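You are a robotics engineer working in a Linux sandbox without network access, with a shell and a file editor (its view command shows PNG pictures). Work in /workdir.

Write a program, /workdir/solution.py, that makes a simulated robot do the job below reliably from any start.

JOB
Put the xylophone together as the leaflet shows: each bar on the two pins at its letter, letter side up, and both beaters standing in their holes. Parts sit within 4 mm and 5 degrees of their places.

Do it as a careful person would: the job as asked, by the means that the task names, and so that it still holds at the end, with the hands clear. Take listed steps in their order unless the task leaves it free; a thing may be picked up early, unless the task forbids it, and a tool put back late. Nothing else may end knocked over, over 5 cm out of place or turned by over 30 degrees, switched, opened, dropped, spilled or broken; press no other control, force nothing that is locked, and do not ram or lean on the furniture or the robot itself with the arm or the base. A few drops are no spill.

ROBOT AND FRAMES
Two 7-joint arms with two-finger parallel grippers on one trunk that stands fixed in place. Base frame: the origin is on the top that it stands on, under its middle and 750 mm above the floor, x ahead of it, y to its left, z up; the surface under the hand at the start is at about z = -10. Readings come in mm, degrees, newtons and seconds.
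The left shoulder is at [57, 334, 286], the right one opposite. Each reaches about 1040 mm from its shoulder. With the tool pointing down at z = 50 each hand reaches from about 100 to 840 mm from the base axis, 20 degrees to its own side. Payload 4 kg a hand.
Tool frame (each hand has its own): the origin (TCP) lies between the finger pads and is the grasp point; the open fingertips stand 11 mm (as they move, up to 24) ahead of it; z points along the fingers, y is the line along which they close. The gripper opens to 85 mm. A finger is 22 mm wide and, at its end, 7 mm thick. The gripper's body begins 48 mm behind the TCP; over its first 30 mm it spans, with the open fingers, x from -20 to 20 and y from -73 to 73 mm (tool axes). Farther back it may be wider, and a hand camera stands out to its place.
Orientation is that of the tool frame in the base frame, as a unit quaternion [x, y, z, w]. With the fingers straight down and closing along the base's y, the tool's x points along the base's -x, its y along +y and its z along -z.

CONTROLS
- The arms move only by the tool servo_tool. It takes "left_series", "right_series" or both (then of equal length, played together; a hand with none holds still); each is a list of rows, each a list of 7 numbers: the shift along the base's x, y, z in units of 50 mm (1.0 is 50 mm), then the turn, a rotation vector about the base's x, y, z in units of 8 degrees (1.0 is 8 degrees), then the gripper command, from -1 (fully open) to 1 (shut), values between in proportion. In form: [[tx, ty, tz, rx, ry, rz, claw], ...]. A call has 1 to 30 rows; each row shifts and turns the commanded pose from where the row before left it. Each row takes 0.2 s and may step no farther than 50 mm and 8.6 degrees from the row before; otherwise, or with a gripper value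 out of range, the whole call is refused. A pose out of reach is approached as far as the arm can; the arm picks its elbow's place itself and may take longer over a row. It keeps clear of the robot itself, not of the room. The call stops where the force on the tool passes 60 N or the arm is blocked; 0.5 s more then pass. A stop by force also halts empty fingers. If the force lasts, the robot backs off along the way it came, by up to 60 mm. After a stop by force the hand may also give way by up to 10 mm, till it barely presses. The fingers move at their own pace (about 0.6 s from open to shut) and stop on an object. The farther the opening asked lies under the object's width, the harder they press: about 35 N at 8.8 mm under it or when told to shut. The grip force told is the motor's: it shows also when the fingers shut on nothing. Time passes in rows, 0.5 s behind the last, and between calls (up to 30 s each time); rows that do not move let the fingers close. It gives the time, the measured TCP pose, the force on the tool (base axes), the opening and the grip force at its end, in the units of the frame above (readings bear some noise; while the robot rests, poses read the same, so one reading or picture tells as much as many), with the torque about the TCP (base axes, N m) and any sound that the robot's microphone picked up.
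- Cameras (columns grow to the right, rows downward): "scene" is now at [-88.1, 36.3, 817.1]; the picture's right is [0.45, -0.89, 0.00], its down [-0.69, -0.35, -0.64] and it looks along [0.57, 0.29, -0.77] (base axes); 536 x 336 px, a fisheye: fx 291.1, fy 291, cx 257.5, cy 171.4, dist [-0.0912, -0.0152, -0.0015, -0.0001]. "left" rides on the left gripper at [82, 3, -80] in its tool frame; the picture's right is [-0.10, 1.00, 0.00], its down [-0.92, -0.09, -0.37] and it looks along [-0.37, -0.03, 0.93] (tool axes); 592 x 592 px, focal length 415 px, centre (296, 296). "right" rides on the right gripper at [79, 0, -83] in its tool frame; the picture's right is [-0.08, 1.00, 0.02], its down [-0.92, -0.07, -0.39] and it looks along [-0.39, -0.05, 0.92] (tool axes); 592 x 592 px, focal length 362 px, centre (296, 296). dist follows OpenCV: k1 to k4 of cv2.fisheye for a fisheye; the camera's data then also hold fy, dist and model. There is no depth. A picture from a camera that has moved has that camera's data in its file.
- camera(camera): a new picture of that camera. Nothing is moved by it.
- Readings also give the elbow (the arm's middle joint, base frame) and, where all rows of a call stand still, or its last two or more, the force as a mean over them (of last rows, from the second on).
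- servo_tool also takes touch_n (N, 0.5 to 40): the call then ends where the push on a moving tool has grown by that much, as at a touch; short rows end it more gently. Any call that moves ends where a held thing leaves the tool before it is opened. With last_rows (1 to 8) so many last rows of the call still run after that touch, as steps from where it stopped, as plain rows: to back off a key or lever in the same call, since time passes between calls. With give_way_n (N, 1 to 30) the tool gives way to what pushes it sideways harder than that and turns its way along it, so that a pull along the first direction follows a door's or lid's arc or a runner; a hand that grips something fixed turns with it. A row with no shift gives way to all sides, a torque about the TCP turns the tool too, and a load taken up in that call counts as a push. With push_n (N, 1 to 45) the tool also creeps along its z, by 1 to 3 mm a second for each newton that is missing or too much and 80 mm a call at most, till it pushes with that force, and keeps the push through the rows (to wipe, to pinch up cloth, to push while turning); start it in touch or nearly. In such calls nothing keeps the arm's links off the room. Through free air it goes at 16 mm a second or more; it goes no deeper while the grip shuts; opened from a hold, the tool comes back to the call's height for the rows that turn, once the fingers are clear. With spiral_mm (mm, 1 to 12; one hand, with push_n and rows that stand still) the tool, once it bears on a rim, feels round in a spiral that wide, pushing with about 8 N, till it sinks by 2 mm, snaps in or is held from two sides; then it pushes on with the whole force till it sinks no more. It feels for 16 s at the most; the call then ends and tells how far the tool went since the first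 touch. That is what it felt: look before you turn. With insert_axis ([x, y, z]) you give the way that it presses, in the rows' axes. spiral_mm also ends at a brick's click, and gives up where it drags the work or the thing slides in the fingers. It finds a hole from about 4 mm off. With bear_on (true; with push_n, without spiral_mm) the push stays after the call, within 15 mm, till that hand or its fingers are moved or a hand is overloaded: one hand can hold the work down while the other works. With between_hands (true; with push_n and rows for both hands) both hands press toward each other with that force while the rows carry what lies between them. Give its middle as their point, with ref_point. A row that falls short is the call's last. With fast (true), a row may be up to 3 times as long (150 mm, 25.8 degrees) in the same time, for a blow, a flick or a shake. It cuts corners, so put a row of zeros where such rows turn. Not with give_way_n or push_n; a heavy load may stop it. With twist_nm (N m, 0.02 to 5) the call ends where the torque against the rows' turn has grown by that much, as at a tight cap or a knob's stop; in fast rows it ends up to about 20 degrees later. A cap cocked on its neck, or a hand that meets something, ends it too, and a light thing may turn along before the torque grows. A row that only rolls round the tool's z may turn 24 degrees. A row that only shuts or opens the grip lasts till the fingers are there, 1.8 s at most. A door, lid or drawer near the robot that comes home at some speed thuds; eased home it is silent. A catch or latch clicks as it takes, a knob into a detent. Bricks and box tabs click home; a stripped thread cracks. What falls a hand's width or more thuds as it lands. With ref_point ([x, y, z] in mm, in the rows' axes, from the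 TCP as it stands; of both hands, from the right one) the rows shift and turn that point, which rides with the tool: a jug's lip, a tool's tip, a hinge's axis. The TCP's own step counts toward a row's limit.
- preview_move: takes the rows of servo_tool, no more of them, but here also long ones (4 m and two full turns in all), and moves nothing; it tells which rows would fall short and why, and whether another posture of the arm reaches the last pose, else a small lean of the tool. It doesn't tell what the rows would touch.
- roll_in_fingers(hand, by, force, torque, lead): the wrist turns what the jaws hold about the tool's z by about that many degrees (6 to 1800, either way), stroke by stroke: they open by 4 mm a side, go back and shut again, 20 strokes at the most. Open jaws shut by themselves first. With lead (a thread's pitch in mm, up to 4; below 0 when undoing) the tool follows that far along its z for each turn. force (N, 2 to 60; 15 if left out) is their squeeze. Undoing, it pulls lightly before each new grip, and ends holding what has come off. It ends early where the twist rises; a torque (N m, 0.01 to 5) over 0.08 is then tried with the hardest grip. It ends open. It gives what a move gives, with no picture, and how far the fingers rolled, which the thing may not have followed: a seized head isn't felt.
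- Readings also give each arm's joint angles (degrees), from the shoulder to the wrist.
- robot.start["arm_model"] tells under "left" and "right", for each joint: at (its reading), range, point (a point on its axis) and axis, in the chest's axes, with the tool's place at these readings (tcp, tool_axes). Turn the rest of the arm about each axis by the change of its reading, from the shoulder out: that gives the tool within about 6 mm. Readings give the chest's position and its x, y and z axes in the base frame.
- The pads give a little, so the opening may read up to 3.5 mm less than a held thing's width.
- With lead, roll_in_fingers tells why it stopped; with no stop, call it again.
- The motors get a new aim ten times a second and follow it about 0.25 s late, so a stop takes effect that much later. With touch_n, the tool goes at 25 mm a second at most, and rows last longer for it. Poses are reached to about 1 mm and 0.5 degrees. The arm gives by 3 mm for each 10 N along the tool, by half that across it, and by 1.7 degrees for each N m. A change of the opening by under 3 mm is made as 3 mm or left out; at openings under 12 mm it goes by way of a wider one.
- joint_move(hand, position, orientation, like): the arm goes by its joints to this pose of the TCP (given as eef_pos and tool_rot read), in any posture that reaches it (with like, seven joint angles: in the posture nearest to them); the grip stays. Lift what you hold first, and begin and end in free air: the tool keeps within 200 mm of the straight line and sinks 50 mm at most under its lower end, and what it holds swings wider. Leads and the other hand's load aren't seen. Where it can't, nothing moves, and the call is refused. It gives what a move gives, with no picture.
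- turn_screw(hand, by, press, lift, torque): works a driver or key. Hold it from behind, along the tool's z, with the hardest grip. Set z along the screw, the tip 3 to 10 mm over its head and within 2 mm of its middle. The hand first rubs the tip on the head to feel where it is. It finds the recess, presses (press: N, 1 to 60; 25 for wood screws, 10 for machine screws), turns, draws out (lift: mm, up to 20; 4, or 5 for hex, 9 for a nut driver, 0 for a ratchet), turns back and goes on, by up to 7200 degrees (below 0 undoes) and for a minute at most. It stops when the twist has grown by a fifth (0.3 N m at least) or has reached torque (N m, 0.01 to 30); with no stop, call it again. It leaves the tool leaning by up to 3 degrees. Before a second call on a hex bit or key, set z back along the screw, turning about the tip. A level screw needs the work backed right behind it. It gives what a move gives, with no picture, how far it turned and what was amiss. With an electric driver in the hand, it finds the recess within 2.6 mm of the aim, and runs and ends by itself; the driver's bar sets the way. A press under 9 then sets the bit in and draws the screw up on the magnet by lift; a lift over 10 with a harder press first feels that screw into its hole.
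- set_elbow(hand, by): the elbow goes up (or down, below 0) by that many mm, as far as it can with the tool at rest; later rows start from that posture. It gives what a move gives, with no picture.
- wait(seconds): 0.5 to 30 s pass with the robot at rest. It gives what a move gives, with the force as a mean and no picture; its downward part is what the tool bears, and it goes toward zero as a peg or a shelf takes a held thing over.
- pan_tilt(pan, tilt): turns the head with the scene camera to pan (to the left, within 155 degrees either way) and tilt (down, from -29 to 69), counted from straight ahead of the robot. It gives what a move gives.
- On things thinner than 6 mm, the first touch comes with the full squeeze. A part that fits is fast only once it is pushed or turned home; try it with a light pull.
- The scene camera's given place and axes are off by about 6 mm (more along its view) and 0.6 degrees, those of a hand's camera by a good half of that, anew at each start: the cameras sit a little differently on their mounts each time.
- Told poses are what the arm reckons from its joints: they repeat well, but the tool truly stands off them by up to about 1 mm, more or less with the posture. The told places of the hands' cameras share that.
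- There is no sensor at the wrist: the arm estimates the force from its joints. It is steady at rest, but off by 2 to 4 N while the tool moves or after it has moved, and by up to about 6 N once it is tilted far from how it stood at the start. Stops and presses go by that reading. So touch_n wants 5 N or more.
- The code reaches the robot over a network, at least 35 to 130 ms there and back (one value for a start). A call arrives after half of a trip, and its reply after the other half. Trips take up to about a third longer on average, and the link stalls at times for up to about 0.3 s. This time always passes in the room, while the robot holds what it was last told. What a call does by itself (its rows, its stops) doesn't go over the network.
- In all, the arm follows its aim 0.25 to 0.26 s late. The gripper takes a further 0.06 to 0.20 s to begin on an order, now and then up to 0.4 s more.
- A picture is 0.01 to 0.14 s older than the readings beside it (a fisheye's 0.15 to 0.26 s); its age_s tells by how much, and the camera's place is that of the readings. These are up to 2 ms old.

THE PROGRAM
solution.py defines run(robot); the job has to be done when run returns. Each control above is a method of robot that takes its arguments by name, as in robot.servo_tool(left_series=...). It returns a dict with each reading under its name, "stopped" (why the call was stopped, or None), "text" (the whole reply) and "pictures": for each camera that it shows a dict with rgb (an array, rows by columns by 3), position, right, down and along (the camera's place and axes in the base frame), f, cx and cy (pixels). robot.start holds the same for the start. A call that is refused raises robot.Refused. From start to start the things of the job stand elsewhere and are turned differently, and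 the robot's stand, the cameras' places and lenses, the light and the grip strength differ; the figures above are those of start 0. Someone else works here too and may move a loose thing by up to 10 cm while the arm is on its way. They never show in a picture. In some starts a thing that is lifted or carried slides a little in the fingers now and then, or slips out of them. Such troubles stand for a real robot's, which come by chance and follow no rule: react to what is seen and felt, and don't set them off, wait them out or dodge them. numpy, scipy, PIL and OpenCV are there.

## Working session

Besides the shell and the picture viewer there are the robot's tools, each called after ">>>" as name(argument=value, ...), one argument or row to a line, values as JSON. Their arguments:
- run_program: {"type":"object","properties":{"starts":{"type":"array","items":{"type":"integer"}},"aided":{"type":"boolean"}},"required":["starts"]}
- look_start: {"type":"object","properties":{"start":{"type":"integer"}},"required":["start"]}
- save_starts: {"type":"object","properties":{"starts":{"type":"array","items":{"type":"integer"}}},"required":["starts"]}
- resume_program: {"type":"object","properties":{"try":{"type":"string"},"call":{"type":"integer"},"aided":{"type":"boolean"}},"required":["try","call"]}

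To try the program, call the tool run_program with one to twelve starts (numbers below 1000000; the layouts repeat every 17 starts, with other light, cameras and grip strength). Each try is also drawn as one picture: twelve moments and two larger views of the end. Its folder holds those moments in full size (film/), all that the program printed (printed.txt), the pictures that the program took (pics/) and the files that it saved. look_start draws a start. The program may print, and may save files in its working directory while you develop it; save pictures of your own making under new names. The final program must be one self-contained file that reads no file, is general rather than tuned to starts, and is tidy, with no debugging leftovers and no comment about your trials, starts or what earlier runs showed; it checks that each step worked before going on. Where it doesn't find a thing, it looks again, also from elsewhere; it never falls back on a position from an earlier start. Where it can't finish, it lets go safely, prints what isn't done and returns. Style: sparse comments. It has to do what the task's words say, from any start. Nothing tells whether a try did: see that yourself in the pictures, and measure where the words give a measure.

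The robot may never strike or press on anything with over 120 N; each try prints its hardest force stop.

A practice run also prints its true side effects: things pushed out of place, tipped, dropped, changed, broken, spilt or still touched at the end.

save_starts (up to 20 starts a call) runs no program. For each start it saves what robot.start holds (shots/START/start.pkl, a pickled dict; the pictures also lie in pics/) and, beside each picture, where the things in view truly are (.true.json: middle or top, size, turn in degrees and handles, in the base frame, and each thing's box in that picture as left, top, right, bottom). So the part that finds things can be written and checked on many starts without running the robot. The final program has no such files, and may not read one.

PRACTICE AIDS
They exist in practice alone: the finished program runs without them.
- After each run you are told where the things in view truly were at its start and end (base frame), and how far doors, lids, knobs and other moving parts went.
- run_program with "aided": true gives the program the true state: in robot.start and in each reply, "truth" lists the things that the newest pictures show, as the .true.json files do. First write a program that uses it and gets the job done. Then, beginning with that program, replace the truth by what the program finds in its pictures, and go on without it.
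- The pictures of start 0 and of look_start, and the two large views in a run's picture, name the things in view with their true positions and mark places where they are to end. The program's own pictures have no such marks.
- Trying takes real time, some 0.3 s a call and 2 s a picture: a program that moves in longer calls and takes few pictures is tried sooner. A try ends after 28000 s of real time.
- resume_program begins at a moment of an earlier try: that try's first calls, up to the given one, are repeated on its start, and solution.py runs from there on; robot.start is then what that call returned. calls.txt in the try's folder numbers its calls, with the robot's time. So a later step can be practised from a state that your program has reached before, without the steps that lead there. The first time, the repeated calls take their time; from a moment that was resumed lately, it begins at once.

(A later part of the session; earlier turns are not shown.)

```bash
cd /workdir && cat src/e_beaters.py src/f_room.py src/g_hand.py
```

```text
# ---------------------------------------------------------------- beaters
# A beater's own axes: origin in the middle of its ball, x from the tip to the ball.

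TIP = np.array([-SHAFT_LENGTH, 0.0, 0.0])


def beater_pose(ball, axis, scale):
    across = unit(np.cross(UP, axis))
    return Pose(ball, np.c_[unit(axis), across, np.cross(unit(axis), across)], scale)


def ball_outline(middle, radius, eye, count):
    sight = unit(eye - middle)
    across = unit(np.cross(sight, [1, 0, 0]))
    sine = radius / np.linalg.norm(eye - middle)
    outward = circle(count)[:, :2] @ [across, np.cross(sight, across)] * np.sqrt(max(1 - sine ** 2, 0)) + sine * sight
    return np.stack([middle + radius * outward, np.cross(sight, outward), outward])


def shaft_outline(eye):
    sight = unit(eye * [0, 1, 1])
    sine = SHAFT_RADIUS / max(np.hypot(*eye[1:]), SHAFT_RADIUS)
    end = TIP + [SHAFT_RADIUS, 0, 0]
    sides = [sine * sight + side * np.sqrt(1 - sine ** 2) * np.cross(sight, [1, 0, 0]) for side in (1, -1)]
    cap = ball_outline(end, SHAFT_RADIUS, eye, 32)
    return np.concatenate([segment(end + SHAFT_RADIUS * out, [-20, 0, 0] + SHAFT_RADIUS * out, out, 40) for out in sides]
                          + [cap[:, cap[2, :, 0] < 0]], 1)


class BeaterMatch(Match):
    """Outlines of a beater's ball and shaft found in a view near where they are expected."""

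    def __init__(self, view, beater, reach):
        super().__init__(view)
        eye = beater.inverse()(view.camera.p)
        ball, shaft = ball_outline(0 * UP, BALL_RADIUS, eye, 40), shaft_outline(eye)
        found, n, strength = view.edges(view.rgb, beater, ball, reach)
        inner, outer = sample(view.redness, np.stack([found - 3 * n, found + 3 * n]))
        self.add(ball[0], found, n, (strength > 4) & (inner > outer + 0.12))
        found, n, strength = view.edges(np.dstack([view.smooth, 250 * view.straw]), beater, shaft, reach)
        hue = np.dstack([view.straw, view.redness])
        own = np.median(view.read(hue, beater(np.linspace(0.25 * TIP, 0.9 * TIP, 30))), 0)
        inner, outer = np.linalg.norm(sample(hue, np.stack([found - 2.5 * n, found + 2.5 * n])) - own, axis=2)
        self.add(shaft[0], found, n, (strength > 3) & (inner < 0.15) & (outer > inner + 0.02))


def fit_beater(views, beater, sigma, reaches=(10, 8, 6, 4, 3, 2, 2), needed=30):
    """The beater's pose that suits the views best, or None if they don't bear it out."""
    x = np.zeros(6)
    for reach in reaches:
        matches = [BeaterMatch(view, beater.nudged(x), reach) for view in views]
        x = robust_step(lambda y: np.concatenate([match.residuals(beater.nudged(y)) for match in matches]), x, sigma, reach / 3)
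    ball, shaft = np.min([match.support(beater.nudged(x)) for match in matches], 0)
    log("   beater fit", x, ball, shaft)  #D
    return beater.nudged(x) if ball >= 12 and ball + shaft >= needed else None


def find_beaters(view, z, scale):
    """Beaters lying at about the level z: round red spots from which a straw-coloured ridge runs."""
    plane = view.ground(z, 1.5, 270)
    q = view.project(plane)
    redness = sample(view.redness, q)
    ring = cv2.circle(np.zeros((25, 25), np.float32), (12, 12), 12, 1)
    disc = cv2.getStructuringElement(cv2.MORPH_ELLIPSE, (9, 9))
    contrast = (cv2.erode(redness, disc) - cv2.filter2D(redness, -1, ring / ring.sum())) * view.shows(q, 10)
    straw, beaters = view.straw, []
    for i, j in np.argwhere((contrast > 0.35) & (contrast == cv2.dilate(contrast, np.ones((21, 21))))):
        level = redness[i, j] - contrast[i, j] / 2
        ball = plane[(np.linalg.norm(plane - plane[i, j], axis=2) < 17) & (redness > level)].mean(0)
        if (view.read(view.redness, ball + 20 * circle(36)) > level).mean() > 0.35:
            continue
        axes = circle(360)
        line = ball - axes[:, None] * np.linspace(22, 145, 30)[:, None] * scale
        beside = 9 * np.cross(UP, axes)[:, None]
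        ridge = view.read(straw, line) - np.maximum(view.read(straw, line + beside), view.read(straw, line - beside))
        score = (np.clip(ridge / 0.1, 0, 1) * (view.read(view.redness, line) < level - 0.2)).mean(1)
        if score.max() > 0.25:
            beaters.append(fit_beater([view], beater_pose(ball, axes[score.argmax()], scale), [6, 6, 6, 0.01, 3, 4], (5, 4, 3, 2, 2), 65))
    return [beater for beater in beaters if beater]


# ---------------------------------------------------------------- reach and clearance

def shoulder(name):
    return np.array([60.0, 330.0 * SIDE[name], 286.0])


def wrist_of(name, tool):
    return tool([0, 0, -WRIST_TO_TCP]) - shoulder(name)


def upright_joints(name, tool):
    """Joint angles that reach the pose with the elbow straight up, or None."""
    wrist = wrist_of(name, tool)
    span, out = np.linalg.norm(wrist), np.hypot(*wrist[:2])
    if not 252 < span < 728 or out < 170:
        return None
    elbow = np.degrees(np.arccos((span ** 2 - UPPER_ARM ** 2 - FOREARM ** 2) / (2 * UPPER_ARM * FOREARM)))
    lift = np.degrees(np.arctan2(out, wrist[2]) - np.arccos((span ** 2 + UPPER_ARM ** 2 - FOREARM ** 2) / (2 * span * UPPER_ARM)))
    rest = (turn(heading(wrist) * UP) @ turn([0, lift + elbow, 0])).T @ tool.R
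    twist = wrap(2 * heading(rest[:, 2])) / 2
    rest = turn(-twist * UP) @ rest
    bend, spin = heading(rest[[2, 0], 2]), heading(-rest[1, [1, 0]])
    side = SIDE[name]
    return np.array([-side * heading(wrist), lift, 0, elbow, side * twist, bend, side * spin]) if abs(bend) < 112 else None


def strain(name, tool):
    """How awkward the pose is for the arm; infinite where it is out of reach."""
    joints = upright_joints(name, tool)
    if joints is None:
        return np.inf
    excess = np.array([abs(joints[6]) - 120, joints[3] - 138, 35 - joints[3], abs(joints[4]) - 30,
                       15 - joints[5], joints[5] - 98])
    return np.maximum(excess, 0) @ [0.25, 1.5, 1.0, 0.2, 1.0, 1.0]


def within_reach(name, tool):
    """The pose, shifted along the arm's plane as far as the elbow's range asks for."""
    wrist = wrist_of(name, tool)
    out = np.hypot(*wrist[:2])
    nearest, farthest = (np.sqrt(max(span ** 2 - wrist[2] ** 2, 190 ** 2)) for span in (256, 726))
    return tool.shifted(unit(wrist * [1, 1, 0]) * (np.clip(out, nearest, farthest) - out))


def hand_spheres(opening):
    """The hand as rows of x, y, z and radius in tool axes; the first four are the fingertips."""
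    half = opening / 2
    quarter = np.array([[7.5, half + 3.5, 20.5, 3.5], [4, half + 6.5, 8, 6], [5, half + 7, -8, 7],
                        [8, half + 22, -26, 11], [8, half / 2 + 41, -46, 13], [8, half / 4 + 51, -67, 15]])
    body = [[0, 0, -105, 42], [-42, 0, -98, 26], [86, 0, -98, 24], [58, 28, -152, 30], [58, -28, -152, 30],
            [0, 0, -155, 50], [0, 0, -205, 52], [0, 0, -255, 55], [0, 0, -310, 70]]
    mirrored = quarter[:, None] * [[1, 1, 1, 1], [1, -1, 1, 1], [-1, 1, 1, 1], [-1, -1, 1, 1]]
    return np.vstack([mirrored.reshape(-1, 4), body])


def rod_distance(P, a, b):
    t = np.clip((P - a) @ (b - a) / ((b - a) @ (b - a)), 0, 1)
    return np.linalg.norm(P - a - t[..., None] * (b - a), axis=-1)


def bar_distance(P, bar, k):
    half = np.array([BAR_LENGTH[k], BAR_WIDTH, 0]) / 2
    return box_distance(bar.inverse()(P), -half - BAR_HEIGHT * UP, half) * bar.scale


class Table:
    """What is known to stand and lie on the table."""

    def __init__(self, frame, leaflet):
        self.frame, self.leaflet, self.middle = frame, leaflet, frame.p[1]
        self.loose, self.seated = {}, set()
        self.beaters, self.standing = [], set()
        self.misses = []

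    def slot(self, k, yaw=90):
        return self.frame @ Pose([SLOT_X[k], SLOT_Y, SEAT + BAR_HEIGHT], turn(yaw * UP))

    def socket(self, i):
        return self.frame @ Pose(SOCKETS[i] + (SHAFT_LENGTH - SOCKET_DEPTH) * UP, turn([0, -90, 0]))

    def frame_distance(self, P):
        Q = self.frame.inverse()(P)
        off_rail = np.abs(Q[..., 1] - SLOT_Y) - HOLE_OFFSET[0] + 2.208 * (Q[..., 0] - SLOT_X[0]) / 34
        on_rail = np.stack([Q[..., 0], off_rail, Q[..., 2]], -1)
        parts = [box_distance(Q, [-BOARD_X - 1, -BOARD_Y - 1, 0], [BOARD_X + 1, BOARD_Y + 1, BOARD_TOP]),
                 box_distance(Q, [BLOCK_X[0], BLOCK_Y[0], 0], [BLOCK_X[1], BLOCK_Y[1], BLOCK_TOP]),
                 box_distance(on_rail, [-212, -RAIL_FOOT, 0], [212, RAIL_FOOT, SEAT])]
        on_rail[..., 0] -= SLOT_X[np.clip(np.round(Q[..., 0] / 34 + 5.5), 0, 11).astype(int)]
        parts.append(rod_distance(on_rail, 0 * UP, PIN_TOP * UP) - PIN_RADIUS)
        parts += [rod_distance(Q, SOCKETS[i], SOCKETS[i] + 135 * UP) - BALL_RADIUS - 4 for i in self.standing]
        return np.min(parts, 0) * self.frame.scale

    def distance(self, P, but=None):
        """From each point to the nearest thing, not counting the table top and the thing `but`."""
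        Q = self.leaflet.inverse()(P)
        before_face = (Q[..., 2] * LEAFLET_SLOPE - Q[..., 1]) / np.hypot(1, LEAFLET_SLOPE)
        box = box_distance(Q, [-LEAFLET_WIDTH / 2, 0, 0], [LEAFLET_WIDTH / 2, LEAFLET_DEPTH, LEAFLET_HEIGHT])
        parts = [self.frame_distance(P), np.maximum(before_face, box) * self.leaflet.scale - 12]
        parts += [TABLE_DEPTH - P[..., 0], np.maximum(TABLE_HALF - np.abs(P[..., 1] - self.middle), P[..., 2] - RAILING_TOP)]
        parts += [np.linalg.norm(P[..., :2] - post[:2], axis=-1) - 50 for post in (UP, *map(shoulder, SIDE))]
        parts += [bar_distance(P, self.slot(k), k) for k in self.seated]
        parts += [bar_distance(P, bar, k) for k, bar in self.loose.items() if bar is not but]
        for beater in self.beaters:
            if beater is not but:
                parts.append(rod_distance(P, beater.p, beater([-SHAFT_LENGTH, 0, 0])) - SHAFT_RADIUS * beater.scale)
                parts.append(np.linalg.norm(P - beater.p, axis=-1) - BALL_RADIUS * beater.scale)
        return np.min(parts, 0)

    def gaps(self, tools, spheres, but=None):
        """Free space round each sphere at each pose of the tool."""
        P = np.array([tool(spheres[:, :3]) for tool in tools])
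        return self.distance(P, but) - spheres[:, 3]


# ---------------------------------------------------------------- arms

class Rig:
    """The robot with its latest readings."""

    def __init__(self, robot):
        self.robot, self.readings = robot, robot.start
        self.cameras = {name: Camera(name) for name in ("scene", *SIDE)}

    def call(self, control, **arguments):
        try:
            self.readings = getattr(self.robot, control)(**arguments)
        except self.robot.Refused as refusal:
            raise Trouble(f"{control} was refused: {refusal}") from refusal
        if (self.readings["stopped"] and "as was asked" not in self.readings["stopped"]) or "sound" in self.readings["text"]: log("   !!", self.readings["time"], self.readings["stopped"], [l for l in self.readings["text"].splitlines() if "sound" in l])  #D
        return self.readings["stopped"]

    def look(self, name):
        data = self.robot.camera(camera=name)["pictures"][name]
        keep(self, name, data)  #D
        return View(self.cameras[name], data)


class Hand:
    def __init__(self, rig, name):
        self.rig, self.name = rig, name
        self.aim, self.opening = self.pose(), 85.0
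        self.grasp, self.load = None, np.zeros((0, 4))
        self.parked = False
        self.eye = View(rig.cameras[name], rig.robot.start["pictures"][name])
        self.eye.camera = self.aim.inverse() @ self.eye.told

    def reading(self, what):
        return np.array(self.rig.readings[f"{self.name}_{what}"])

    def pose(self):
        return Pose(self.reading("eef_pos"), Rotation.from_quat(self.reading("tool_rot")).as_matrix())

    def look(self):
        return self.rig.look(self.name)

    def sees(self, P):
        """Whether these points of the tool frame lie well inside the hand's picture."""
        return self.eye.shows(self.eye.project(P), 28).all()

    def viewpoint(self, target, distance, yaw, lean):
        """Tool pose from which the hand's camera sees the target a little above the picture's middle."""
        R = pointing(yaw, lean)
        return Pose(target - R @ self.eye.camera([0, -0.12 * distance, distance]), R)

    def rows(self, path, step, swing=8.0):
        rows, claw = [], 1 - self.opening / 42.5
        for a, b in zip([self.aim] + path, path):
            shift, rotation = b.p - a.p, turn_between(a.R, b.R)
            count = int(max(np.linalg.norm(shift) / step, np.linalg.norm(rotation) / swing)) + 1
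            rows += [np.r_[shift / 50 / count, rotation / 8 / count, claw].tolist()] * count
        return rows

    def reaches(self, *legs):
        stride = sum(map(len, legs)) // (30 - len(legs)) + 1
        coarse = [pose for leg in legs for pose in leg[::-stride][::-1]]
        try:
            reply = self.rig.robot.preview_move(**{f"{self.name}_series": self.rows(coarse, np.inf, np.inf)})
        except self.rig.robot.Refused:
            return False
        if "fall short" in reply["text"]: log("   preview", len(coarse), reply["text"][22:130])  #D
        return "fall short" not in reply["text"]

    def push(self, path, step, **options):
        """Follows the path and returns why it was stopped, if it was."""
        rows, stopped, self.parked = self.rows(path, step), None, False
        while rows and not stopped:
            stopped = self.rig.call("servo_tool", **{f"{self.name}_series": rows[:30]}, **options)
            rows = rows[30:]
        # The joints stick a little, so the aim is a better guess of the commanded pose than one reading.
        goal, now = path[-1], self.pose()
        shift, rotation = now.p - goal.p, turn_between(goal.R, now.R)
        trust = 1.0 if stopped or np.linalg.norm(shift) > 1.8 or np.linalg.norm(rotation) > 0.9 else 0.3
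        self.aim = Pose(goal.p + trust * shift, turn(trust * rotation) @ goal.R)
        return stopped

    def move(self, path, step=45.0, **options):
        stopped = self.push(path, step, **options)
        if stopped:
            raise Trouble(stopped)
        if np.linalg.norm(self.aim.p - path[-1].p) > 5 or np.linalg.norm(turn_between(self.aim.R, path[-1].R)) > 3:
            log("   short", self.aim.p, path[-1].p, self.reading("joint angles"))  #D
            raise Trouble(f"the {self.name} hand fell short of its goal")

    def rise(self, by, step=25.0):
        self.move([within_reach(self.name, self.aim.shifted(by * UP))], step)

    def jaws(self, opening):
        self.opening = float(np.clip(opening, 0, 85))
        self.push([self.aim] * 2, 1.0)
        return float(self.reading("finger_gap"))

    def let_go(self, opening):
        self.jaws(opening)
        self.grasp, self.load = None, self.load[:0]

    def spin(self):
        joints = self.reading("joint angles")
        return joints[6] + joints[4] * np.cos(np.radians(joints[5]))

    def blend(self, start, goal, spin=0.0, corners=()):
        """Poses along straight legs through the corners, turning the way that the last joint allows."""
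        here, there = (heading(wrist_of(self.name, pose)) for pose in (start, goal))
        first = np.r_[(*tilt_and_yaw(turn(-here * UP) @ start.R), here)]
        last = np.r_[(*tilt_and_yaw(turn(-there * UP) @ goal.R), there)]
        first[3] = wrap(first[3] + SIDE[self.name] * spin) - SIDE[self.name] * spin
        stops = np.array([start.p, *corners, goal.p])
        way = np.r_[0, np.cumsum(np.linalg.norm(np.diff(stops, axis=0), axis=1) + 1e-6)]
        count = int(max(way[-1] / 40, np.linalg.norm([*(last - first)[:2], (last - first)[3:].sum()]) / 7)) + 1
        path = []
        for t in np.arange(count) / count:
            angles = first + t * (last - first)
            path.append(Pose([np.interp(t * way[-1], way, axis) for axis in stops.T],
                             turn(angles[4] * UP) @ turn(angles[:3]) @ pointing(angles[3])))
        return [within_reach(self.name, pose) for pose in path + [goal]]

    def routes(self, table, goal):
        """Ways to the goal that keep the hand and its load clear of things, the lowest first."""
        spheres = np.vstack([hand_spheres(max(self.opening, self.reading("finger_gap"))), self.load])
        needed = np.minimum(table.gaps([self.aim, goal], spheres).min(0) - 3, 12)
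        start, top = self.aim, max(self.aim.p[2], goal.p[2])
        for z in (top, top + 50, top + 130, max(top, 380)):
            above, over = (pose.shifted((z - pose.p[2]) * UP) for pose in (start, goal))
            x = table.frame.p[0] + 30
            for corners in ([], [[x, start.p[1], z]], [[x, goal.p[1], z]], [[x, start.p[1], z], [x, goal.p[1], z]]):
                path = self.blend(above, over, self.spin(), corners) + [goal]
                if (table.gaps(path, spheres) >= needed).all():
                    yield path

    def travel(self, table, goal):
        self.raise_elbow()
        for path in itertools.islice(self.routes(table, goal), 6):
            if self.reaches(path):
                self.move(path, 25.0 if len(self.load) else 45.0)
                return
        raise Trouble(f"the {self.name} hand has no clear way")

    def elbow_swing(self):
        sideways = unit(np.cross(UP, wrist_of(self.name, self.aim)))
        return abs((self.reading("elbow") - shoulder(self.name)) @ sideways)

    def raise_elbow(self):
        if self.elbow_swing() > 80:
            before = self.reading("joint angles")  #D
            self.rig.call("set_elbow", hand=self.name, by=200)
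            log("   elbow", before, self.reading("joint angles"))  #D

    def withdraw(self, goal):
        high = within_reach(self.name, self.aim.shifted(max(0, 350 - self.aim.p[2]) * UP))
        if self.push([high], 45.0) or self.aim.p[2] < 300 or self.push(self.blend(self.aim, goal, self.spin()), 45.0):
            raise Trouble(f"the {self.name} hand could not withdraw")

    def unwind(self, limit=75):
        """Brings a wound-up arm back upright, with the tool in line with the forearm so that it swings little."""
        self.raise_elbow()
        if self.elbow_swing() > 2 * limit or np.abs(self.reading("joint angles")[[2, 4]]).max() > limit:
            log("   unwind", self.name, self.reading("joint angles"))  #D
            goal = Pose(shoulder(self.name) + [520, 0, 190], pointing(0, 58))
            self.withdraw(goal)
            self.rig.call("joint_move", hand=self.name, position=goal.p.tolist(), like=upright_joints(self.name, goal).tolist(),
                          orientation=Rotation.from_matrix(goal.R).as_quat().tolist())
            self.aim = self.pose()

    def park(self):
        if not self.parked:
            azimuth = 55 * SIDE[self.name]
            self.unwind()
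            self.withdraw(Pose(shoulder(self.name) + turn(azimuth * UP) @ [290, 0, 130], pointing(azimuth)))
            self.parked = True
```

```bash
cd /workdir && cat src/h_plan.py src/z_debug.py; cat dev/build.py dev/ed.py dev/ev.py
```

```text
# ---------------------------------------------------------------- choosing grasps

class Grasp:
    """A hand, the jaws' opening, and a thing's pose in the tool frame, where it is taken and where it is put."""

    def __init__(self, cost, name, opening, hold, start, goal):
        self.cost, self.name, self.opening, self.hold, self.start, self.goal = cost, name, opening, hold, start, goal

    def tool_at(self, thing):
        return thing @ self.hold.inverse()


def easiest_first(grasps):
    return sorted((grasp for grasp in grasps if np.isfinite(grasp.cost)), key=lambda grasp: grasp.cost)


def spun(pose, rotvec):
    return Pose(pose.p, pose.R @ turn(rotvec), pose.scale)


def same_way_round(bar, like):
    return bar if bar.R[:, 0] @ like.R[:, 0] > 0 else spun(bar, 180 * UP)


def backed_off(tool, by):
    return tool.shifted(-by * tool.R[:, 2])


def pinch(lean, along, depth, scale):
    """A thing's pose in the tool frame when it is gripped at `along` its x, the fingertips `depth` under its origin."""
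    R = pointing(0, lean)
    lowest = FINGERTIP * -R[2, 2] + 11 * abs(R[2, 0])
    return Pose([along - 18 * R[0, 2], 0, lowest - depth], R).inverse() @ Pose(0 * UP, np.eye(3), scale)


def crowding(gaps):
    """Cost of coming near things with the fingers and the hand's body; infinite where they would touch."""
    fingers, body = gaps[..., :12].min(), gaps[..., 12:].min()
    return np.inf if fingers < 0.3 or body < 2 else 6 * max(0, 3 - fingers) + max(0, 15 - body)


def takings(table, tool, width, thing):
    """(cost, hand, opening) for coming at the thing along the tool's axis."""
    way = [backed_off(tool, by) for by in (0, 20, 70)]
    near, spare = min((crowding(table.gaps(way, hand_spheres(width + spare), thing)) + 1.5 * (12 - spare), spare)
                      for spare in (12, 8, 5))
    near += 40 * sum(np.linalg.norm(tool([0, 0, 18]) - miss) < 8 for miss in table.misses)
    return [(near + max(strain(name, way[0]), strain(name, way[-1])), name, width + spare) for name in SIDE]


def bar_grasps(table, k, bar, goal):
    """Ways in which one hand can take the bar and bring it to the goal."""
    found, width, itself = [], BAR_WIDTH * bar.scale, table.loose.get(k)
    for lean, along in itertools.product((0, 10, 20, 30, 40, -10), (0, -12, 12, -25, 25)):
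        hold = pinch(lean, along, BAR_HEIGHT * bar.scale - 2.5, bar.scale)
        takes, puts = [], []
        for start, end in ((spun(bar, yaw * UP), spun(goal, yaw * UP)) for yaw in (0, 180)):
            takes += [(*taking, start) for taking in takings(table, start @ hold.inverse(), width, itself)]
            tool = end @ hold.inverse()
            body = table.gaps([tool], hand_spheres(width + 10)[16:], itself).min()
            near = np.inf if body < 2 else max(0, 15 - body)
            puts += [(near + max(strain(name, tool), strain(name, tool.shifted(55 * UP))), name, end) for name in SIDE]
        for (taking, name, opening, start), (putting, other, end) in itertools.product(takes, puts):
            if name == other:
                swing = np.linalg.norm(turn_between(start.R, end.R))
                cost = taking + putting + max(0.6 * lean, -1.5 * lean) + 0.5 * abs(along + 4) + 0.04 * swing
                found.append(Grasp(cost, name, opening, hold, start, end))
    return easiest_first(found)


def mountings(table, k):
    return bar_grasps(table, k, table.loose[k], table.slot(k))


def bar_clearance(table, k, bar):
    rim = points(np.linspace(-0.5, 0.5, 15) * BAR_LENGTH[k], [-BAR_WIDTH / 2, BAR_WIDTH / 2], -5)
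    return table.distance(bar(rim), table.loose.get(k)).min()


def relayings(table, k):
    """Ways to lay the bar on a free spot from which it can be mounted."""
    bar, slot = table.loose[k], table.slot(k)
    places = points(np.arange(200, 500, 35), table.middle + np.arange(-480, 481, 30), table.frame(BAR_HEIGHT * UP)[2])
    between = [350, (bar.p[1] + slot.p[1]) / 2, 0]
    spots = (Pose(place, turn(yaw * UP), bar.scale) for place in sorted(places, key=lambda p: np.linalg.norm(p - between))
             for yaw in (0, 90))
    found = []
    for spot in itertools.islice((spot for spot in spots if bar_clearance(table, k, spot) > 22), 0, 60, 3):
        onward = bar_grasps(table, k, spot, slot)
        for grasp in bar_grasps(table, k, bar, spot)[:3] if onward else ():
            grasp.cost += onward[0].cost
            found.append(grasp)
    return easiest_first(found)


def draggings(table, k):
    """Ways to draw a hemmed-in bar clear under the shut fingertips."""
    bar, found = table.loose[k], []
    for shift in points([0, -30, 30, -60, 60], [0, -10, 10, -20, 20, -30, 30], 0)[1:] @ bar.R.T * [1, 1, 0]:
        free = [bar_clearance(table, k, bar.shifted(share * shift)) for share in (0, 0.3, 0.6, 1)]
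        moved = bar.shifted(shift)
        onward = bar_grasps(table, k, moved, moved) if min(free) >= min(free[0] - 1, 4) else []
        for lean, yaw in itertools.product((0, 10, 20, 30), (0, 180)) if onward else ():
            hold, start = pinch(lean, 0, 0, bar.scale), spun(bar, yaw * UP)
            for cost, name, _ in takings(table, start @ hold.inverse(), 0, bar):
                cost += strain(name, (start @ hold.inverse()).shifted(shift)) + onward[0].cost + lean + 0.3 * np.linalg.norm(shift)
                found.append(Grasp(cost, name, 37.0, hold, start, start.shifted(shift)))
    return easiest_first(found)


def standings(table, hold, socket, beater):
    """(cost, hand, goal) for standing a beater that is held so in the socket, from all sides."""
    found = []
    for angle in range(0, 360, 15):
        goal = spun(table.socket(socket), [angle, 0, 0])
        tool = goal @ hold.inverse()
        way = [tool, tool.shifted(55 * UP), backed_off(tool, 50)]
        costs = {name: max(strain(name, pose) for pose in way) for name in SIDE}
        if np.isfinite(min(costs.values())):
            gap = table.gaps(way, hand_spheres(24), beater).min()
            found += [(cost + 2 * max(0, 20 - gap), name, goal) for name, cost in costs.items() if gap > 5]
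    return found


def beater_grasps(table, beater, socket):
    """Ways to take the beater by its shaft, the ball on the camera's side, and stand it in the socket."""
    found = []
    for lean, along in itertools.product((-30, -20, -10, 0, 10), (-88, -80, -72, -64, -56, -48)):
        height = beater([along, 0, 0])[2] - table.frame.p[2]
        hold = pinch(lean, along * beater.scale, min(7 + abs(lean) / 5, height - 1.5), beater.scale)
        takes = [taking for taking in takings(table, beater @ hold.inverse(), 2 * SHAFT_RADIUS, beater) if np.isfinite(taking[0])]
        for (taking, name, opening), (putting, other, goal) in itertools.product(takes, standings(table, hold, socket, beater) if takes else ()):
            if name == other:
                found.append(Grasp(taking + putting + abs(lean + 20) + 0.4 * abs(along + 68), name, opening, hold, beater, goal))
    return easiest_first(found)


def socket_order(table):
    """The empty sockets; first the one whose beater is least in the way to the other."""
    def hindrance(first):
        later = copy.copy(table)
        later.standing, later.beaters = {first}, []
        hold = pinch(-20, -68, 10, table.frame.scale)
        return min([np.inf] + [cost for cost, name, _ in standings(later, hold, 1 - first, None) if name == nearer])

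    nearer = min(SIDE, key=lambda name: np.linalg.norm(shoulder(name) - table.beaters[0].p))
    return sorted({0, 1} - table.standing, key=hindrance)



np.set_printoptions(precision=2,suppress=True,linewidth=200)
def log(*a): print(*a)
SKIP_BARS=False
#RUNONLY
import pickle, time, traceback
_LOG=open('log.txt','w'); _N=[0]
def log(*a): _LOG.write(' '.join(f'{x:.2f}' if isinstance(x,float) else str(x) for x in a)+'\n'); _LOG.flush()
def keep(rig,name,data):
    pickle.dump((name,{'pictures':{name:data}},{k:v for k,v in rig.readings.items() if k!='pictures'}),open(f'v{_N[0]:03d}.pkl','wb'))
    log(f'  [v{_N[0]:03d} {name} t={rig.readings["time"]:.0f}]'); _N[0]+=1
def note(**k): pickle.dump(k,open('cal.pk','wb'))
_run=run
def run(robot):
    try: _run(robot)
    except Exception: log(traceback.format_exc()); raise
    log('cpu',time.process_time())
    o=robot.camera(camera='scene')
    if 'truth' in o: pickle.dump(o['truth'],open('end.pk','wb'))
import glob,sys,re
src=''.join(open(f).read() for f in sorted(glob.glob('/workdir/src/[a-y]_*.py')))
open('/workdir/dev/lib.py','w').write(src+open('/workdir/src/z_debug.py').read().split('#RUNONLY')[0])
if 'final' in sys.argv: src=''.join(l for l in src.splitlines(True) if not l.rstrip().endswith('#D'))
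else: src+=open('/workdir/src/z_debug.py').read()
if 'lib' not in sys.argv: open('/workdir/solution.py','w').write(src)
def sub(f,a,b):
    f='/workdir/src/'+f
    import glob; f=glob.glob(f+'*')[0]
    s=open(f).read(); assert s.count(a)==1,(f,a,s.count(a)); open(f,'w').write(s.replace(a,b))
def between(f,a,b,new):
    import glob; f=glob.glob('/workdir/src/'+f+'*')[0]
    s=open(f).read(); i=s.index(a); j=s.index(b,i+1) if b else len(s); open(f,'w').write(s[:i]+new+s[j:])
import sys; sys.path.insert(0,'dev')
from t1 import *
import re
n=sys.argv[1] if len(sys.argv)>1 else sorted(os.listdir('runs'))[-1][:3]
for run in sorted(glob.glob(f'runs/{n}_*'),key=lambda r:int(re.findall(r'start(\d+)',r)[0])):
    L=open(run+'/log.txt').read().splitlines(); msg=''
    if os.path.exists(run+'/end.pk'):
        T=pickle.load(open(run+'/end.pk','rb')); T=T['things'] if isinstance(T,dict) else T
        F0=cal(run)[0]; t=[t for t in T if t['name']=='xylophone frame'][0]; mv=np.linalg.norm(F0.p[:2]-t['centre'][:2])
        F=Pose([*t['centre'][:2],t['foot_top_z'][0]],F0.R if abs(wrap(heading(F0.R[:,0])-t['yaw']))<.6 else turn(t['yaw']*UP),F0.scale); tb=Table(F,F); e=[]
        for k in range(12):
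            b=[t for t in T if t['name']==('low ' if k<7 else 'high ')+NOTES[k].lower()+' note bar']
            d=np.linalg.norm(tb.slot(k)(-7*UP)-b[0]['centre']) if b else 999; e.append(d)
            if d>3 or b[0]['tilt']>2: msg+=f' BAD {NOTES[k]} {d:.0f}'
        bt=[(round(float(min(np.linalg.norm(tb.socket(i)(TIP*.463)-t['centre']) for i in (0,1))),1),t['tilt']) for t in T if t['name']=='beater']
        msg+=f' frame moved {mv:.1f} bars<={max([x for x in e if x<=3]+[0]):.1f} beaters {bt}'
    print(run[5:],[l for l in L if ' t=' in l][-1].split()[-1],msg); cur=''; v=''
    for l in L:
        if l.startswith(('BAR','BEATER')): cur=l
        if l.startswith('  [v'): v=l[3:7]
        if re.search('TROUBLE|!!|relayings|draggings|spiral|short|Error|STRAY',l): print('    ',cur,v,l.strip()[:110])
```

```bash
cd /workdir && cat src/i_job.py
```

```text
# ---------------------------------------------------------------- the job

class Job:
    def __init__(self, robot):
        self.rig = Rig(robot)
        self.hands = {name: Hand(self.rig, name) for name in SIDE}
        self.table = None

    def use(self, name):
        """The named hand, once the other is out of its way."""
        for hand in self.hands.values():
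            if hand.name != name:
                hand.park()
        if name:
            self.hands[name].unwind()
        return self.hands.get(name)

    def view_from(self, hand, tool):
        hand.travel(self.table, within_reach(hand.name, tool))
        return hand.look()

    def any_view(self, hand, tools):
        """A list with the view from the first of these poses that the hand can take easily, if there is one."""
        for tool in (within_reach(hand.name, tool) for tool in tools):
            if strain(hand.name, tool) < 20 and self.table.gaps([tool], hand_spheres(hand.opening)).min() > 25:
                with suppress(Trouble):
                    return [self.view_from(hand, tool)]
        return []

    # ---- finding things

    def glance(self, pan):
        self.rig.call("pan_tilt", pan=float(pan), tilt=55)
        return self.rig.look("scene")

    def overview(self, z, scales):
        """Rough poses of the frame and the leaflet, from the head."""
        self.use(None)
        for pan in (0, 25, -25):
            _, frame = spot_frame(self.glance(pan), z, scales)
            view = self.glance(heading(frame.p + [400, 0, 0]) + pan / 3)
            score, frame = spot_frame(view, z, scales)
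            seen, leaflet = spot_leaflet(view, frame)
            log("overview", score, frame.p, heading(frame.R[:, 0]), frame.scale, seen, leaflet([0, 96, 0]))  #D
            if score > 0.7 and seen > 0.5:
                return frame, leaflet
        raise Trouble("the frame and the leaflet were not found")

    def lookouts(self, name, farther=False):
        y, side = self.table.middle, SIDE[name]
        places = ((400, 120, 10), (300, 540, -5), (300, 250, -10), (500, 500, 25)) if farther else ((470, 380, 22), (330, 400, 5))
        return [Pose([x, y + side * out, 380], pointing(0, lean)) for x, out, lean in places]

    def measure(self):
        """Finds the frame exactly, calibrates the hands' cameras on it and notes what lies around."""
        rough, leaflet = self.overview(-5, (0.88, 1.12))
        self.table = Table(rough, leaflet)
        around, views = [], []
        for name, side in SIDE.items():
            hand, own = self.use(name), []
            around += [self.view_from(hand, tool) for tool in self.lookouts(name)]
            toward = heading(rough.p - shoulder(name))
            for swing, lean, distance in ((80, 25, 330), (0, -12, 330), (0, 15, 380), (-80, 25, 330)):
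                own += self.any_view(hand, [hand.viewpoint(rough(30 * UP), distance + farther, toward + side * swing * share, lean + more)
                                            for more in (0, 8, -12) for share in (1, 0.6) for farther in (0, 80)])
            if len(own) < 2:
                raise Trouble(f"the {name} hand could not look at the frame")
            self.rig.cameras[name].green = np.median([board_green(view, rough) for view in own])
            views += own
        frame, mounts, support = calibrate(views, rough)
        log("calibrated", len(views), frame.p, heading(frame.R[:, 0]), round(frame.scale * 100, 2), support)  #D
        if support < 70:
            raise Trouble("the frame could not be measured")
        self.table = Table(frame, leaflet.shifted(frame.p - rough.p))
        for view in around:
            view.source.mount = mounts[view.source.name]
            view.camera = view.told.nudged(view.source.mount)
            view.source.wood = table_warmth(view, frame) + 0.22
        note(frame=(frame.p, frame.R, frame.scale), cams={n: c.__dict__ for n, c in self.rig.cameras.items()}, leaflet=(self.table.leaflet.p, leaflet.R, leaflet.scale))  #D
        for view in around:
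            self.notice_bars(view)
            self.notice_beaters(view)

    def in_the_open(self, view, thing):
        return self.table.frame_distance(np.linspace(thing.p, view.camera.p, 100)).min() > 0

    def notice_bars(self, view):
        """Notes the bars that the view shows lying on the table, and returns them."""
        table = self.table
        bars = find_bars(view, table.frame(BAR_HEIGHT * UP)[2], table.frame.scale)
        bars = {k: bar for k, bar in bars.items() if k not in table.seated and self.in_the_open(view, bar)}
        log("   sees", " ".join(f"{NOTES[k]}({b.dbg[0]:.1f}" + (f",moved {np.linalg.norm(b.p - table.loose[k].p):.1f})" if k in table.loose else ")") for k, b in sorted(bars.items())))  #D
        table.loose.update(bars)
        return bars

    def notice_beaters(self, view):
        table = self.table
        seen = find_beaters(view, table.frame(17 * UP)[2], table.frame.scale)
        log("   beaters", [b(TIP * 0.46) for b in seen])  #D
        table.beaters = (seen + [old for old in table.beaters if all(np.linalg.norm(old.p - new.p) > 25 for new in seen)])[:2]
        return seen

    def search(self, found):
        """Looks over the table, from more and more places, until `found()`."""
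        names = sorted(SIDE, key=lambda name: self.hands[name].parked)
        for farther, name in itertools.product((False, True), names):
            for tool in self.lookouts(name, farther):
                if found():
                    return
                hand = self.use(name)
                hand.opening = 85.0
                for view in self.any_view(hand, [tool]):
                    self.notice_bars(view)
                    self.notice_beaters(view)
        if not found():
            raise Trouble("it was not found")

    # ---- taking and letting go

    def choose(self, grasps, marks):
        """The first grasp with which an arm, from its present posture, gets to the thing and on to the goal."""
        grasps = [grasp for grasp in grasps if self.hands[grasp.name].sees(grasp.hold(marks) + 70 * UP)]
        for grasp in grasps[:8] + grasps[8:100:4]:
            hand = self.use(grasp.name)
            hand.opening = grasp.opening
            tool, put = grasp.tool_at(grasp.start), grasp.tool_at(grasp.goal)
            way = next(hand.routes(self.table, backed_off(tool, 70)), None)
            carry = hand.blend(tool.shifted(90 * UP), put.shifted(50 * UP))
            if way and hand.reaches(way, [tool], carry[:1], carry, [put]):
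                log("   grasp", grasp.name, "cost", grasp.cost, "hold", grasp.hold.p, turn_between(pointing(0), grasp.hold.R)[1], "open", grasp.opening, "goal", grasp.goal.p, put.R[:, 2])  #D
                return grasp
        return None

    def reach_for(self, hand, tool, lies_right):
        """Goes in until the thing is between the jaws, as `lies_right(view)` has to confirm."""
        hand.move([backed_off(tool, 45), backed_off(tool, 20)], 20.0)
        stopped = hand.push([tool], 5.0, touch_n=9)
        if stopped: log("   touched", hand.pose().p - tool.p)  #D
        if not lies_right(hand.look()) or hand.pose().p[2] > tool.p[2] + 4:
            self.table.misses.append(tool([0, 0, 18]))
            hand.move([backed_off(tool, 70)], 20.0)
            raise Trouble("it is not between the jaws")
        if stopped:
            hand.rise(1.5)

    def grip(self, hand, grasp, width, load, radius):
        gap = hand.jaws(0)
        log("   gap", gap - width, hand.reading("wrist_force"), hand.reading("joint angles"))  #D
        if abs(gap + 1 - width) > 3:
            self.table.misses.append(hand.aim([0, 0, 18]))
            hand.jaws(grasp.opening)
            raise Trouble("the jaws missed it")
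        grasp.hold = hand.pose().inverse() @ grasp.start
        hand.grasp, hand.load = grasp, np.c_[grasp.hold(load), np.full(len(load), radius)]
        hand.rise(30, 10.0)

    def lay_down(self, hand, goal):
        tool = hand.grasp.tool_at(goal)
        hand.travel(self.table, tool.shifted(30 * UP))
        hand.push([tool.shifted(-UP)], 4.0, touch_n=7)
        hand.let_go(hand.grasp.opening)
        hand.move([within_reach(hand.name, backed_off(hand.aim, 70))], 20.0)

    def track_frame(self, view, filled):
        """Brings the frame's pose in line with this view of it, as far as the view bears it out."""
        table = self.table
        frame, support = refit_frame(view, table.frame, filled, 3)
        log("   frame", table.frame.inverse()(frame.p), turn_between(table.frame.R, frame.R)[2], support)  #D
        if support >= 15:
            table.frame = Pose([*frame.p[:2], table.frame.p[2]], frame.R, frame.scale)
        return support >= 15

    # ---- bars

    def advance_bar(self, k):
        table = self.table
        self.search(lambda: k in table.loose)
        for ways, act in ((mountings, self.mount_bar), (relayings, self.relay_bar), (draggings, self.drag_bar)):
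            grasp = self.choose(ways(table, k), holes_of(k) + BAR_HEIGHT * UP)
            if grasp:
                log("  ", ways.__name__)  #D
                hand = self.hands[grasp.name]
                self.approach_bar(hand, grasp, k)
                act(hand, grasp, k)
                return
        raise Trouble("no hand can take it")

    def approach_bar(self, hand, grasp, k):
        seen = self.notice_bars(self.view_from(hand, backed_off(grasp.tool_at(grasp.start), 70)))
        if k not in seen:
            del self.table.loose[k]
        if k not in seen or apart(same_way_round(seen[k], grasp.start), grasp.start, holes_of(k)) > 6:
            raise Trouble("it is not where it was seen")
        grasp.start = same_way_round(seen[k], grasp.start)

    def take_bar(self, hand, grasp, k):
        def lies_right(view):
            seen = fit_held_bar(view, bar, k)
            return seen and apart(seen, bar, holes_of(k)) < 6

        bar = grasp.start
        self.reach_for(hand, grasp.tool_at(bar), lies_right)
        body = points(np.linspace(-0.5, 0.5, 11) * (BAR_LENGTH[k] - 14), [-6, 6], -7)
        self.grip(hand, grasp, BAR_WIDTH * bar.scale, body, 8.0)
        del self.table.loose[k]

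    def relay_bar(self, hand, grasp, k):
        self.take_bar(hand, grasp, k)
        self.lay_down(hand, grasp.goal)
        self.notice_bars(hand.look())

    def drag_bar(self, hand, grasp, k):
        tool = grasp.tool_at(grasp.start)
        hand.opening = 0.0
        hand.move([backed_off(tool, 40), tool.shifted(10 * UP)], 15.0)
        if hand.push([tool.shifted(-6 * UP)], 2.0, touch_n=6):
            hand.push([hand.aim.shifted((grasp.goal.p - grasp.start.p) * [1, 1, 0])], 3.0, push_n=8)
        log("   dragged", hand.pose().p - tool.p, hand.reading("wrist_force"))  #D
        hand.rise(15)
        hand.opening = grasp.opening
        hand.move([within_reach(hand.name, backed_off(hand.aim, 60))], 15.0)
        self.notice_bars(hand.look())

    def line_up_bar(self, hand, grasp, k, height):
        """Holds the bar over its pins; the bar and the frame are measured in the same picture."""
        for tolerance in (0.7, 0.9, 1.1, 1.3, 1.5):
            view, tool = hand.look(), hand.pose()
            bar = fit_held_bar(view, tool @ grasp.hold, k)
            if bar is None:
                raise Trouble("it is not seen in the jaws")
            grasp.hold = tool.inverse() @ bar
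            if not self.track_frame(view, self.table.seated | {k}):
                raise Trouble("the frame is not where it was")
            grasp.goal = same_way_round(self.table.slot(k), bar)
            goal = grasp.goal.shifted(height * UP)
            error = goal(holes_of(k)) - bar(holes_of(k))
            log("   error", (error @ goal.R).ravel())  #D
            if (np.abs(error) < tolerance * np.array([1, 1, 3])).all():
                return
            hand.move([grasp.tool_at(goal)], 10.0)
        raise Trouble("it could not be lined up with its pins")

    def mount_bar(self, hand, grasp, k):
        table = self.table
        self.take_bar(hand, grasp, k)
        pin = (PIN_TOP - SEAT) * table.frame.scale
        hand.travel(table, grasp.tool_at(grasp.goal).shifted((pin + 22) * UP))
        self.line_up_bar(hand, grasp, k, pin + 8)
        seat = grasp.tool_at(grasp.goal)
        # There is no room for a finger beside a seated bar, so there the bar slides the last bit down its pins.
        tips = seat(points([-11, 11], 0, FINGERTIP))[:, 2].min()
        short = 0.5 + (grasp.goal.p[2] - tips if {k - 1, k + 1} & table.seated else 0)
        stopped = hand.push([seat.shifted(min(short, pin - 10) * UP)], 4.0, touch_n=8)
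        log("   down", bool(stopped), hand.pose().p - seat.p, short, hand.reading("wrist_force"))  #D
        if stopped and hand.pose().p[2] - seat.p[2] > pin - 8:
            raise Trouble("it did not go onto its pins")
        hand.let_go(BAR_WIDTH * table.frame.scale + 8)
        hand.rise(70)
        if not is_seated(hand.look(), table.slot(k), k):
            raise Trouble("it does not sit on its pins")
        table.seated.add(k)

    # ---- beaters

    def advance_beater(self):
        table = self.table
        self.search(lambda: table.beaters)
        socket = socket_order(table)[0]
        grasp = self.choose(easiest_first(sum((beater_grasps(table, beater, socket) for beater in table.beaters), [])), [0 * TIP])
        if not grasp:
            raise Trouble("no hand can take it")
        grasp = self.choose(beater_grasps(table, self.study_beater(self.hands[grasp.name], grasp), socket), [0 * TIP])
        if not grasp:
            raise Trouble("no hand can take it")
        hand = self.hands[grasp.name]
        self.take_beater(hand, grasp)
        self.stand_beater(hand, grasp, socket)

    def study_beater(self, hand, grasp):
        """Measures the beater's height and slope from both of its sides."""
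        table, rough = self.table, grasp.start
        hand.opening, views = 60.0, []
        for side in (1, -1):
            views += self.any_view(hand, [hand.viewpoint(rough([-65, side * aside, 0]), distance, heading(rough.R[:, 0]), lean)
                                          for aside in (65, 30) for distance in (230, 290, 360) for lean in (0, 15, -15)])
        seen = [beater for view in views[:1] for beater in self.notice_beaters(view)]
        seen = [beater for beater in seen if np.linalg.norm(beater.p - rough.p) < 25]
        table.beaters = [beater for beater in table.beaters if beater not in (rough, *seen)]
        beater = len(views) == 2 and seen and fit_beater(views, seen[0], [10, 10, 10, 0.01, 6, 6])
        if not beater:
            raise Trouble("it is not where it was seen")
        beater = beater_pose(beater.p, beater.R[:, 0], beater.scale)
        log("   studied", beater(TIP * 0.46), np.degrees(np.arccos(beater.R[2, 0])))  #D
        table.beaters.append(beater)
        return beater

    def take_beater(self, hand, grasp):
        def lies_right(view):
            seen = fit_beater([view], beater, [3, 3, 2, 0.01, 1, 2], (14, 10, 6, 4, 3))
            return seen and apart(seen, beater, [0 * TIP, TIP / 2]) < 5

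        beater = grasp.start
        tool = grasp.tool_at(beater)
        hand.travel(self.table, backed_off(tool, 70))
        self.reach_for(hand, tool, lies_right)
        self.grip(hand, grasp, 2 * SHAFT_RADIUS * beater.scale, np.linspace(0 * TIP, TIP + [7, 0, 0], 14), 8.0)
        self.table.beaters.remove(beater)

    def stand_beater(self, hand, grasp, socket):
        table = self.table
        goal = table.frame.inverse() @ grasp.goal
        depth = SOCKET_DEPTH * table.frame.scale
        hand.travel(table, grasp.tool_at(grasp.goal).shifted((depth + 35) * UP))
        for tolerance in (0.7, 0.9, 1.1, 1.3, 1.5):
            view, tool = hand.look(), hand.pose()
            beater = fit_beater([view], tool @ grasp.hold, [5, 1, 5, 0.01, 3, 1], (20, 14, 10, 6, 4, 3))
            if beater:
                grasp.hold = tool.inverse() @ beater
            self.track_frame(view, table.seated)
            over = (table.frame @ goal).shifted((depth + 8) * UP)
            error = over(TIP) - (tool @ grasp.hold)(TIP)
            log("   error", error @ over.R)  #D
            if (np.abs(error) < tolerance * np.array([1, 1, 3])).all():
                break
            hand.move([grasp.tool_at(over)], 10.0)
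        seat = grasp.tool_at(table.frame @ goal)
        stopped = hand.push([seat.shifted(-8 * UP)], 3.0, touch_n=7)
        log("   down", bool(stopped), hand.pose().p - seat.p, hand.reading("wrist_force"))  #D
        hand.look()
        if hand.pose().p[2] - seat.p[2] > depth - 12:
            hand.push([hand.aim] * 2, 1.0, push_n=8, spiral_mm=5, insert_axis=[0, 0, -1])
            log("   spiral", hand.pose().p - seat.p, self.rig.readings["text"][:300])  #D
            hand.look()
        if hand.pose().p[2] - seat.p[2] > depth - 12:
            raise Trouble("it did not go into its hole")
        hand.let_go(24)
        hand.move([backed_off(hand.aim, 50)], 15.0)
        fit_beater([hand.look()], table.frame @ goal, [5, 5, 5, 0.01, 3, 3], (20, 14, 10, 6, 4, 3))
        table.standing.add(socket)

    # ---- the whole

    def recover(self):
        """Lays back what a hand still holds and lifts the hand clear."""
        for hand in self.hands.values():
            if not hand.parked:
                self.rig.look("scene"); hand.look()  #D
                hand.rise(50)
                if hand.grasp and hand.reading("finger_gap") > 4:
                    self.lay_down(hand, hand.grasp.start)
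                hand.let_go(40)

    def insist(self, step, done):
        """Repeats the step until its work is done, and returns what last went wrong if it never is."""
        trouble = None
        for _ in range(6):
            try:
                step()
            except Trouble as latest:
                trouble = latest
                log("TROUBLE", trouble)  #D
                self.recover()
            if done():
                return None
        return trouble or "it could not be brought within reach"


def run(robot):
    job = Job(robot)
    job.measure()
    for k in range(12) if not SKIP_BARS else ():
        log("BAR", NOTES[k])  #D
        trouble = job.insist(lambda: job.advance_bar(k), lambda: k in job.table.seated)
        if trouble:
            print(f"Bar {NOTES[k]} is not mounted: {trouble}.")
    for count in (1, 2):
        log("BEATER", count)  #D
        trouble = job.insist(job.advance_beater, lambda: len(job.table.standing) >= count)
        if trouble:
            print(f"A beater is not in its hole: {trouble}.")
    job.use(None)
```

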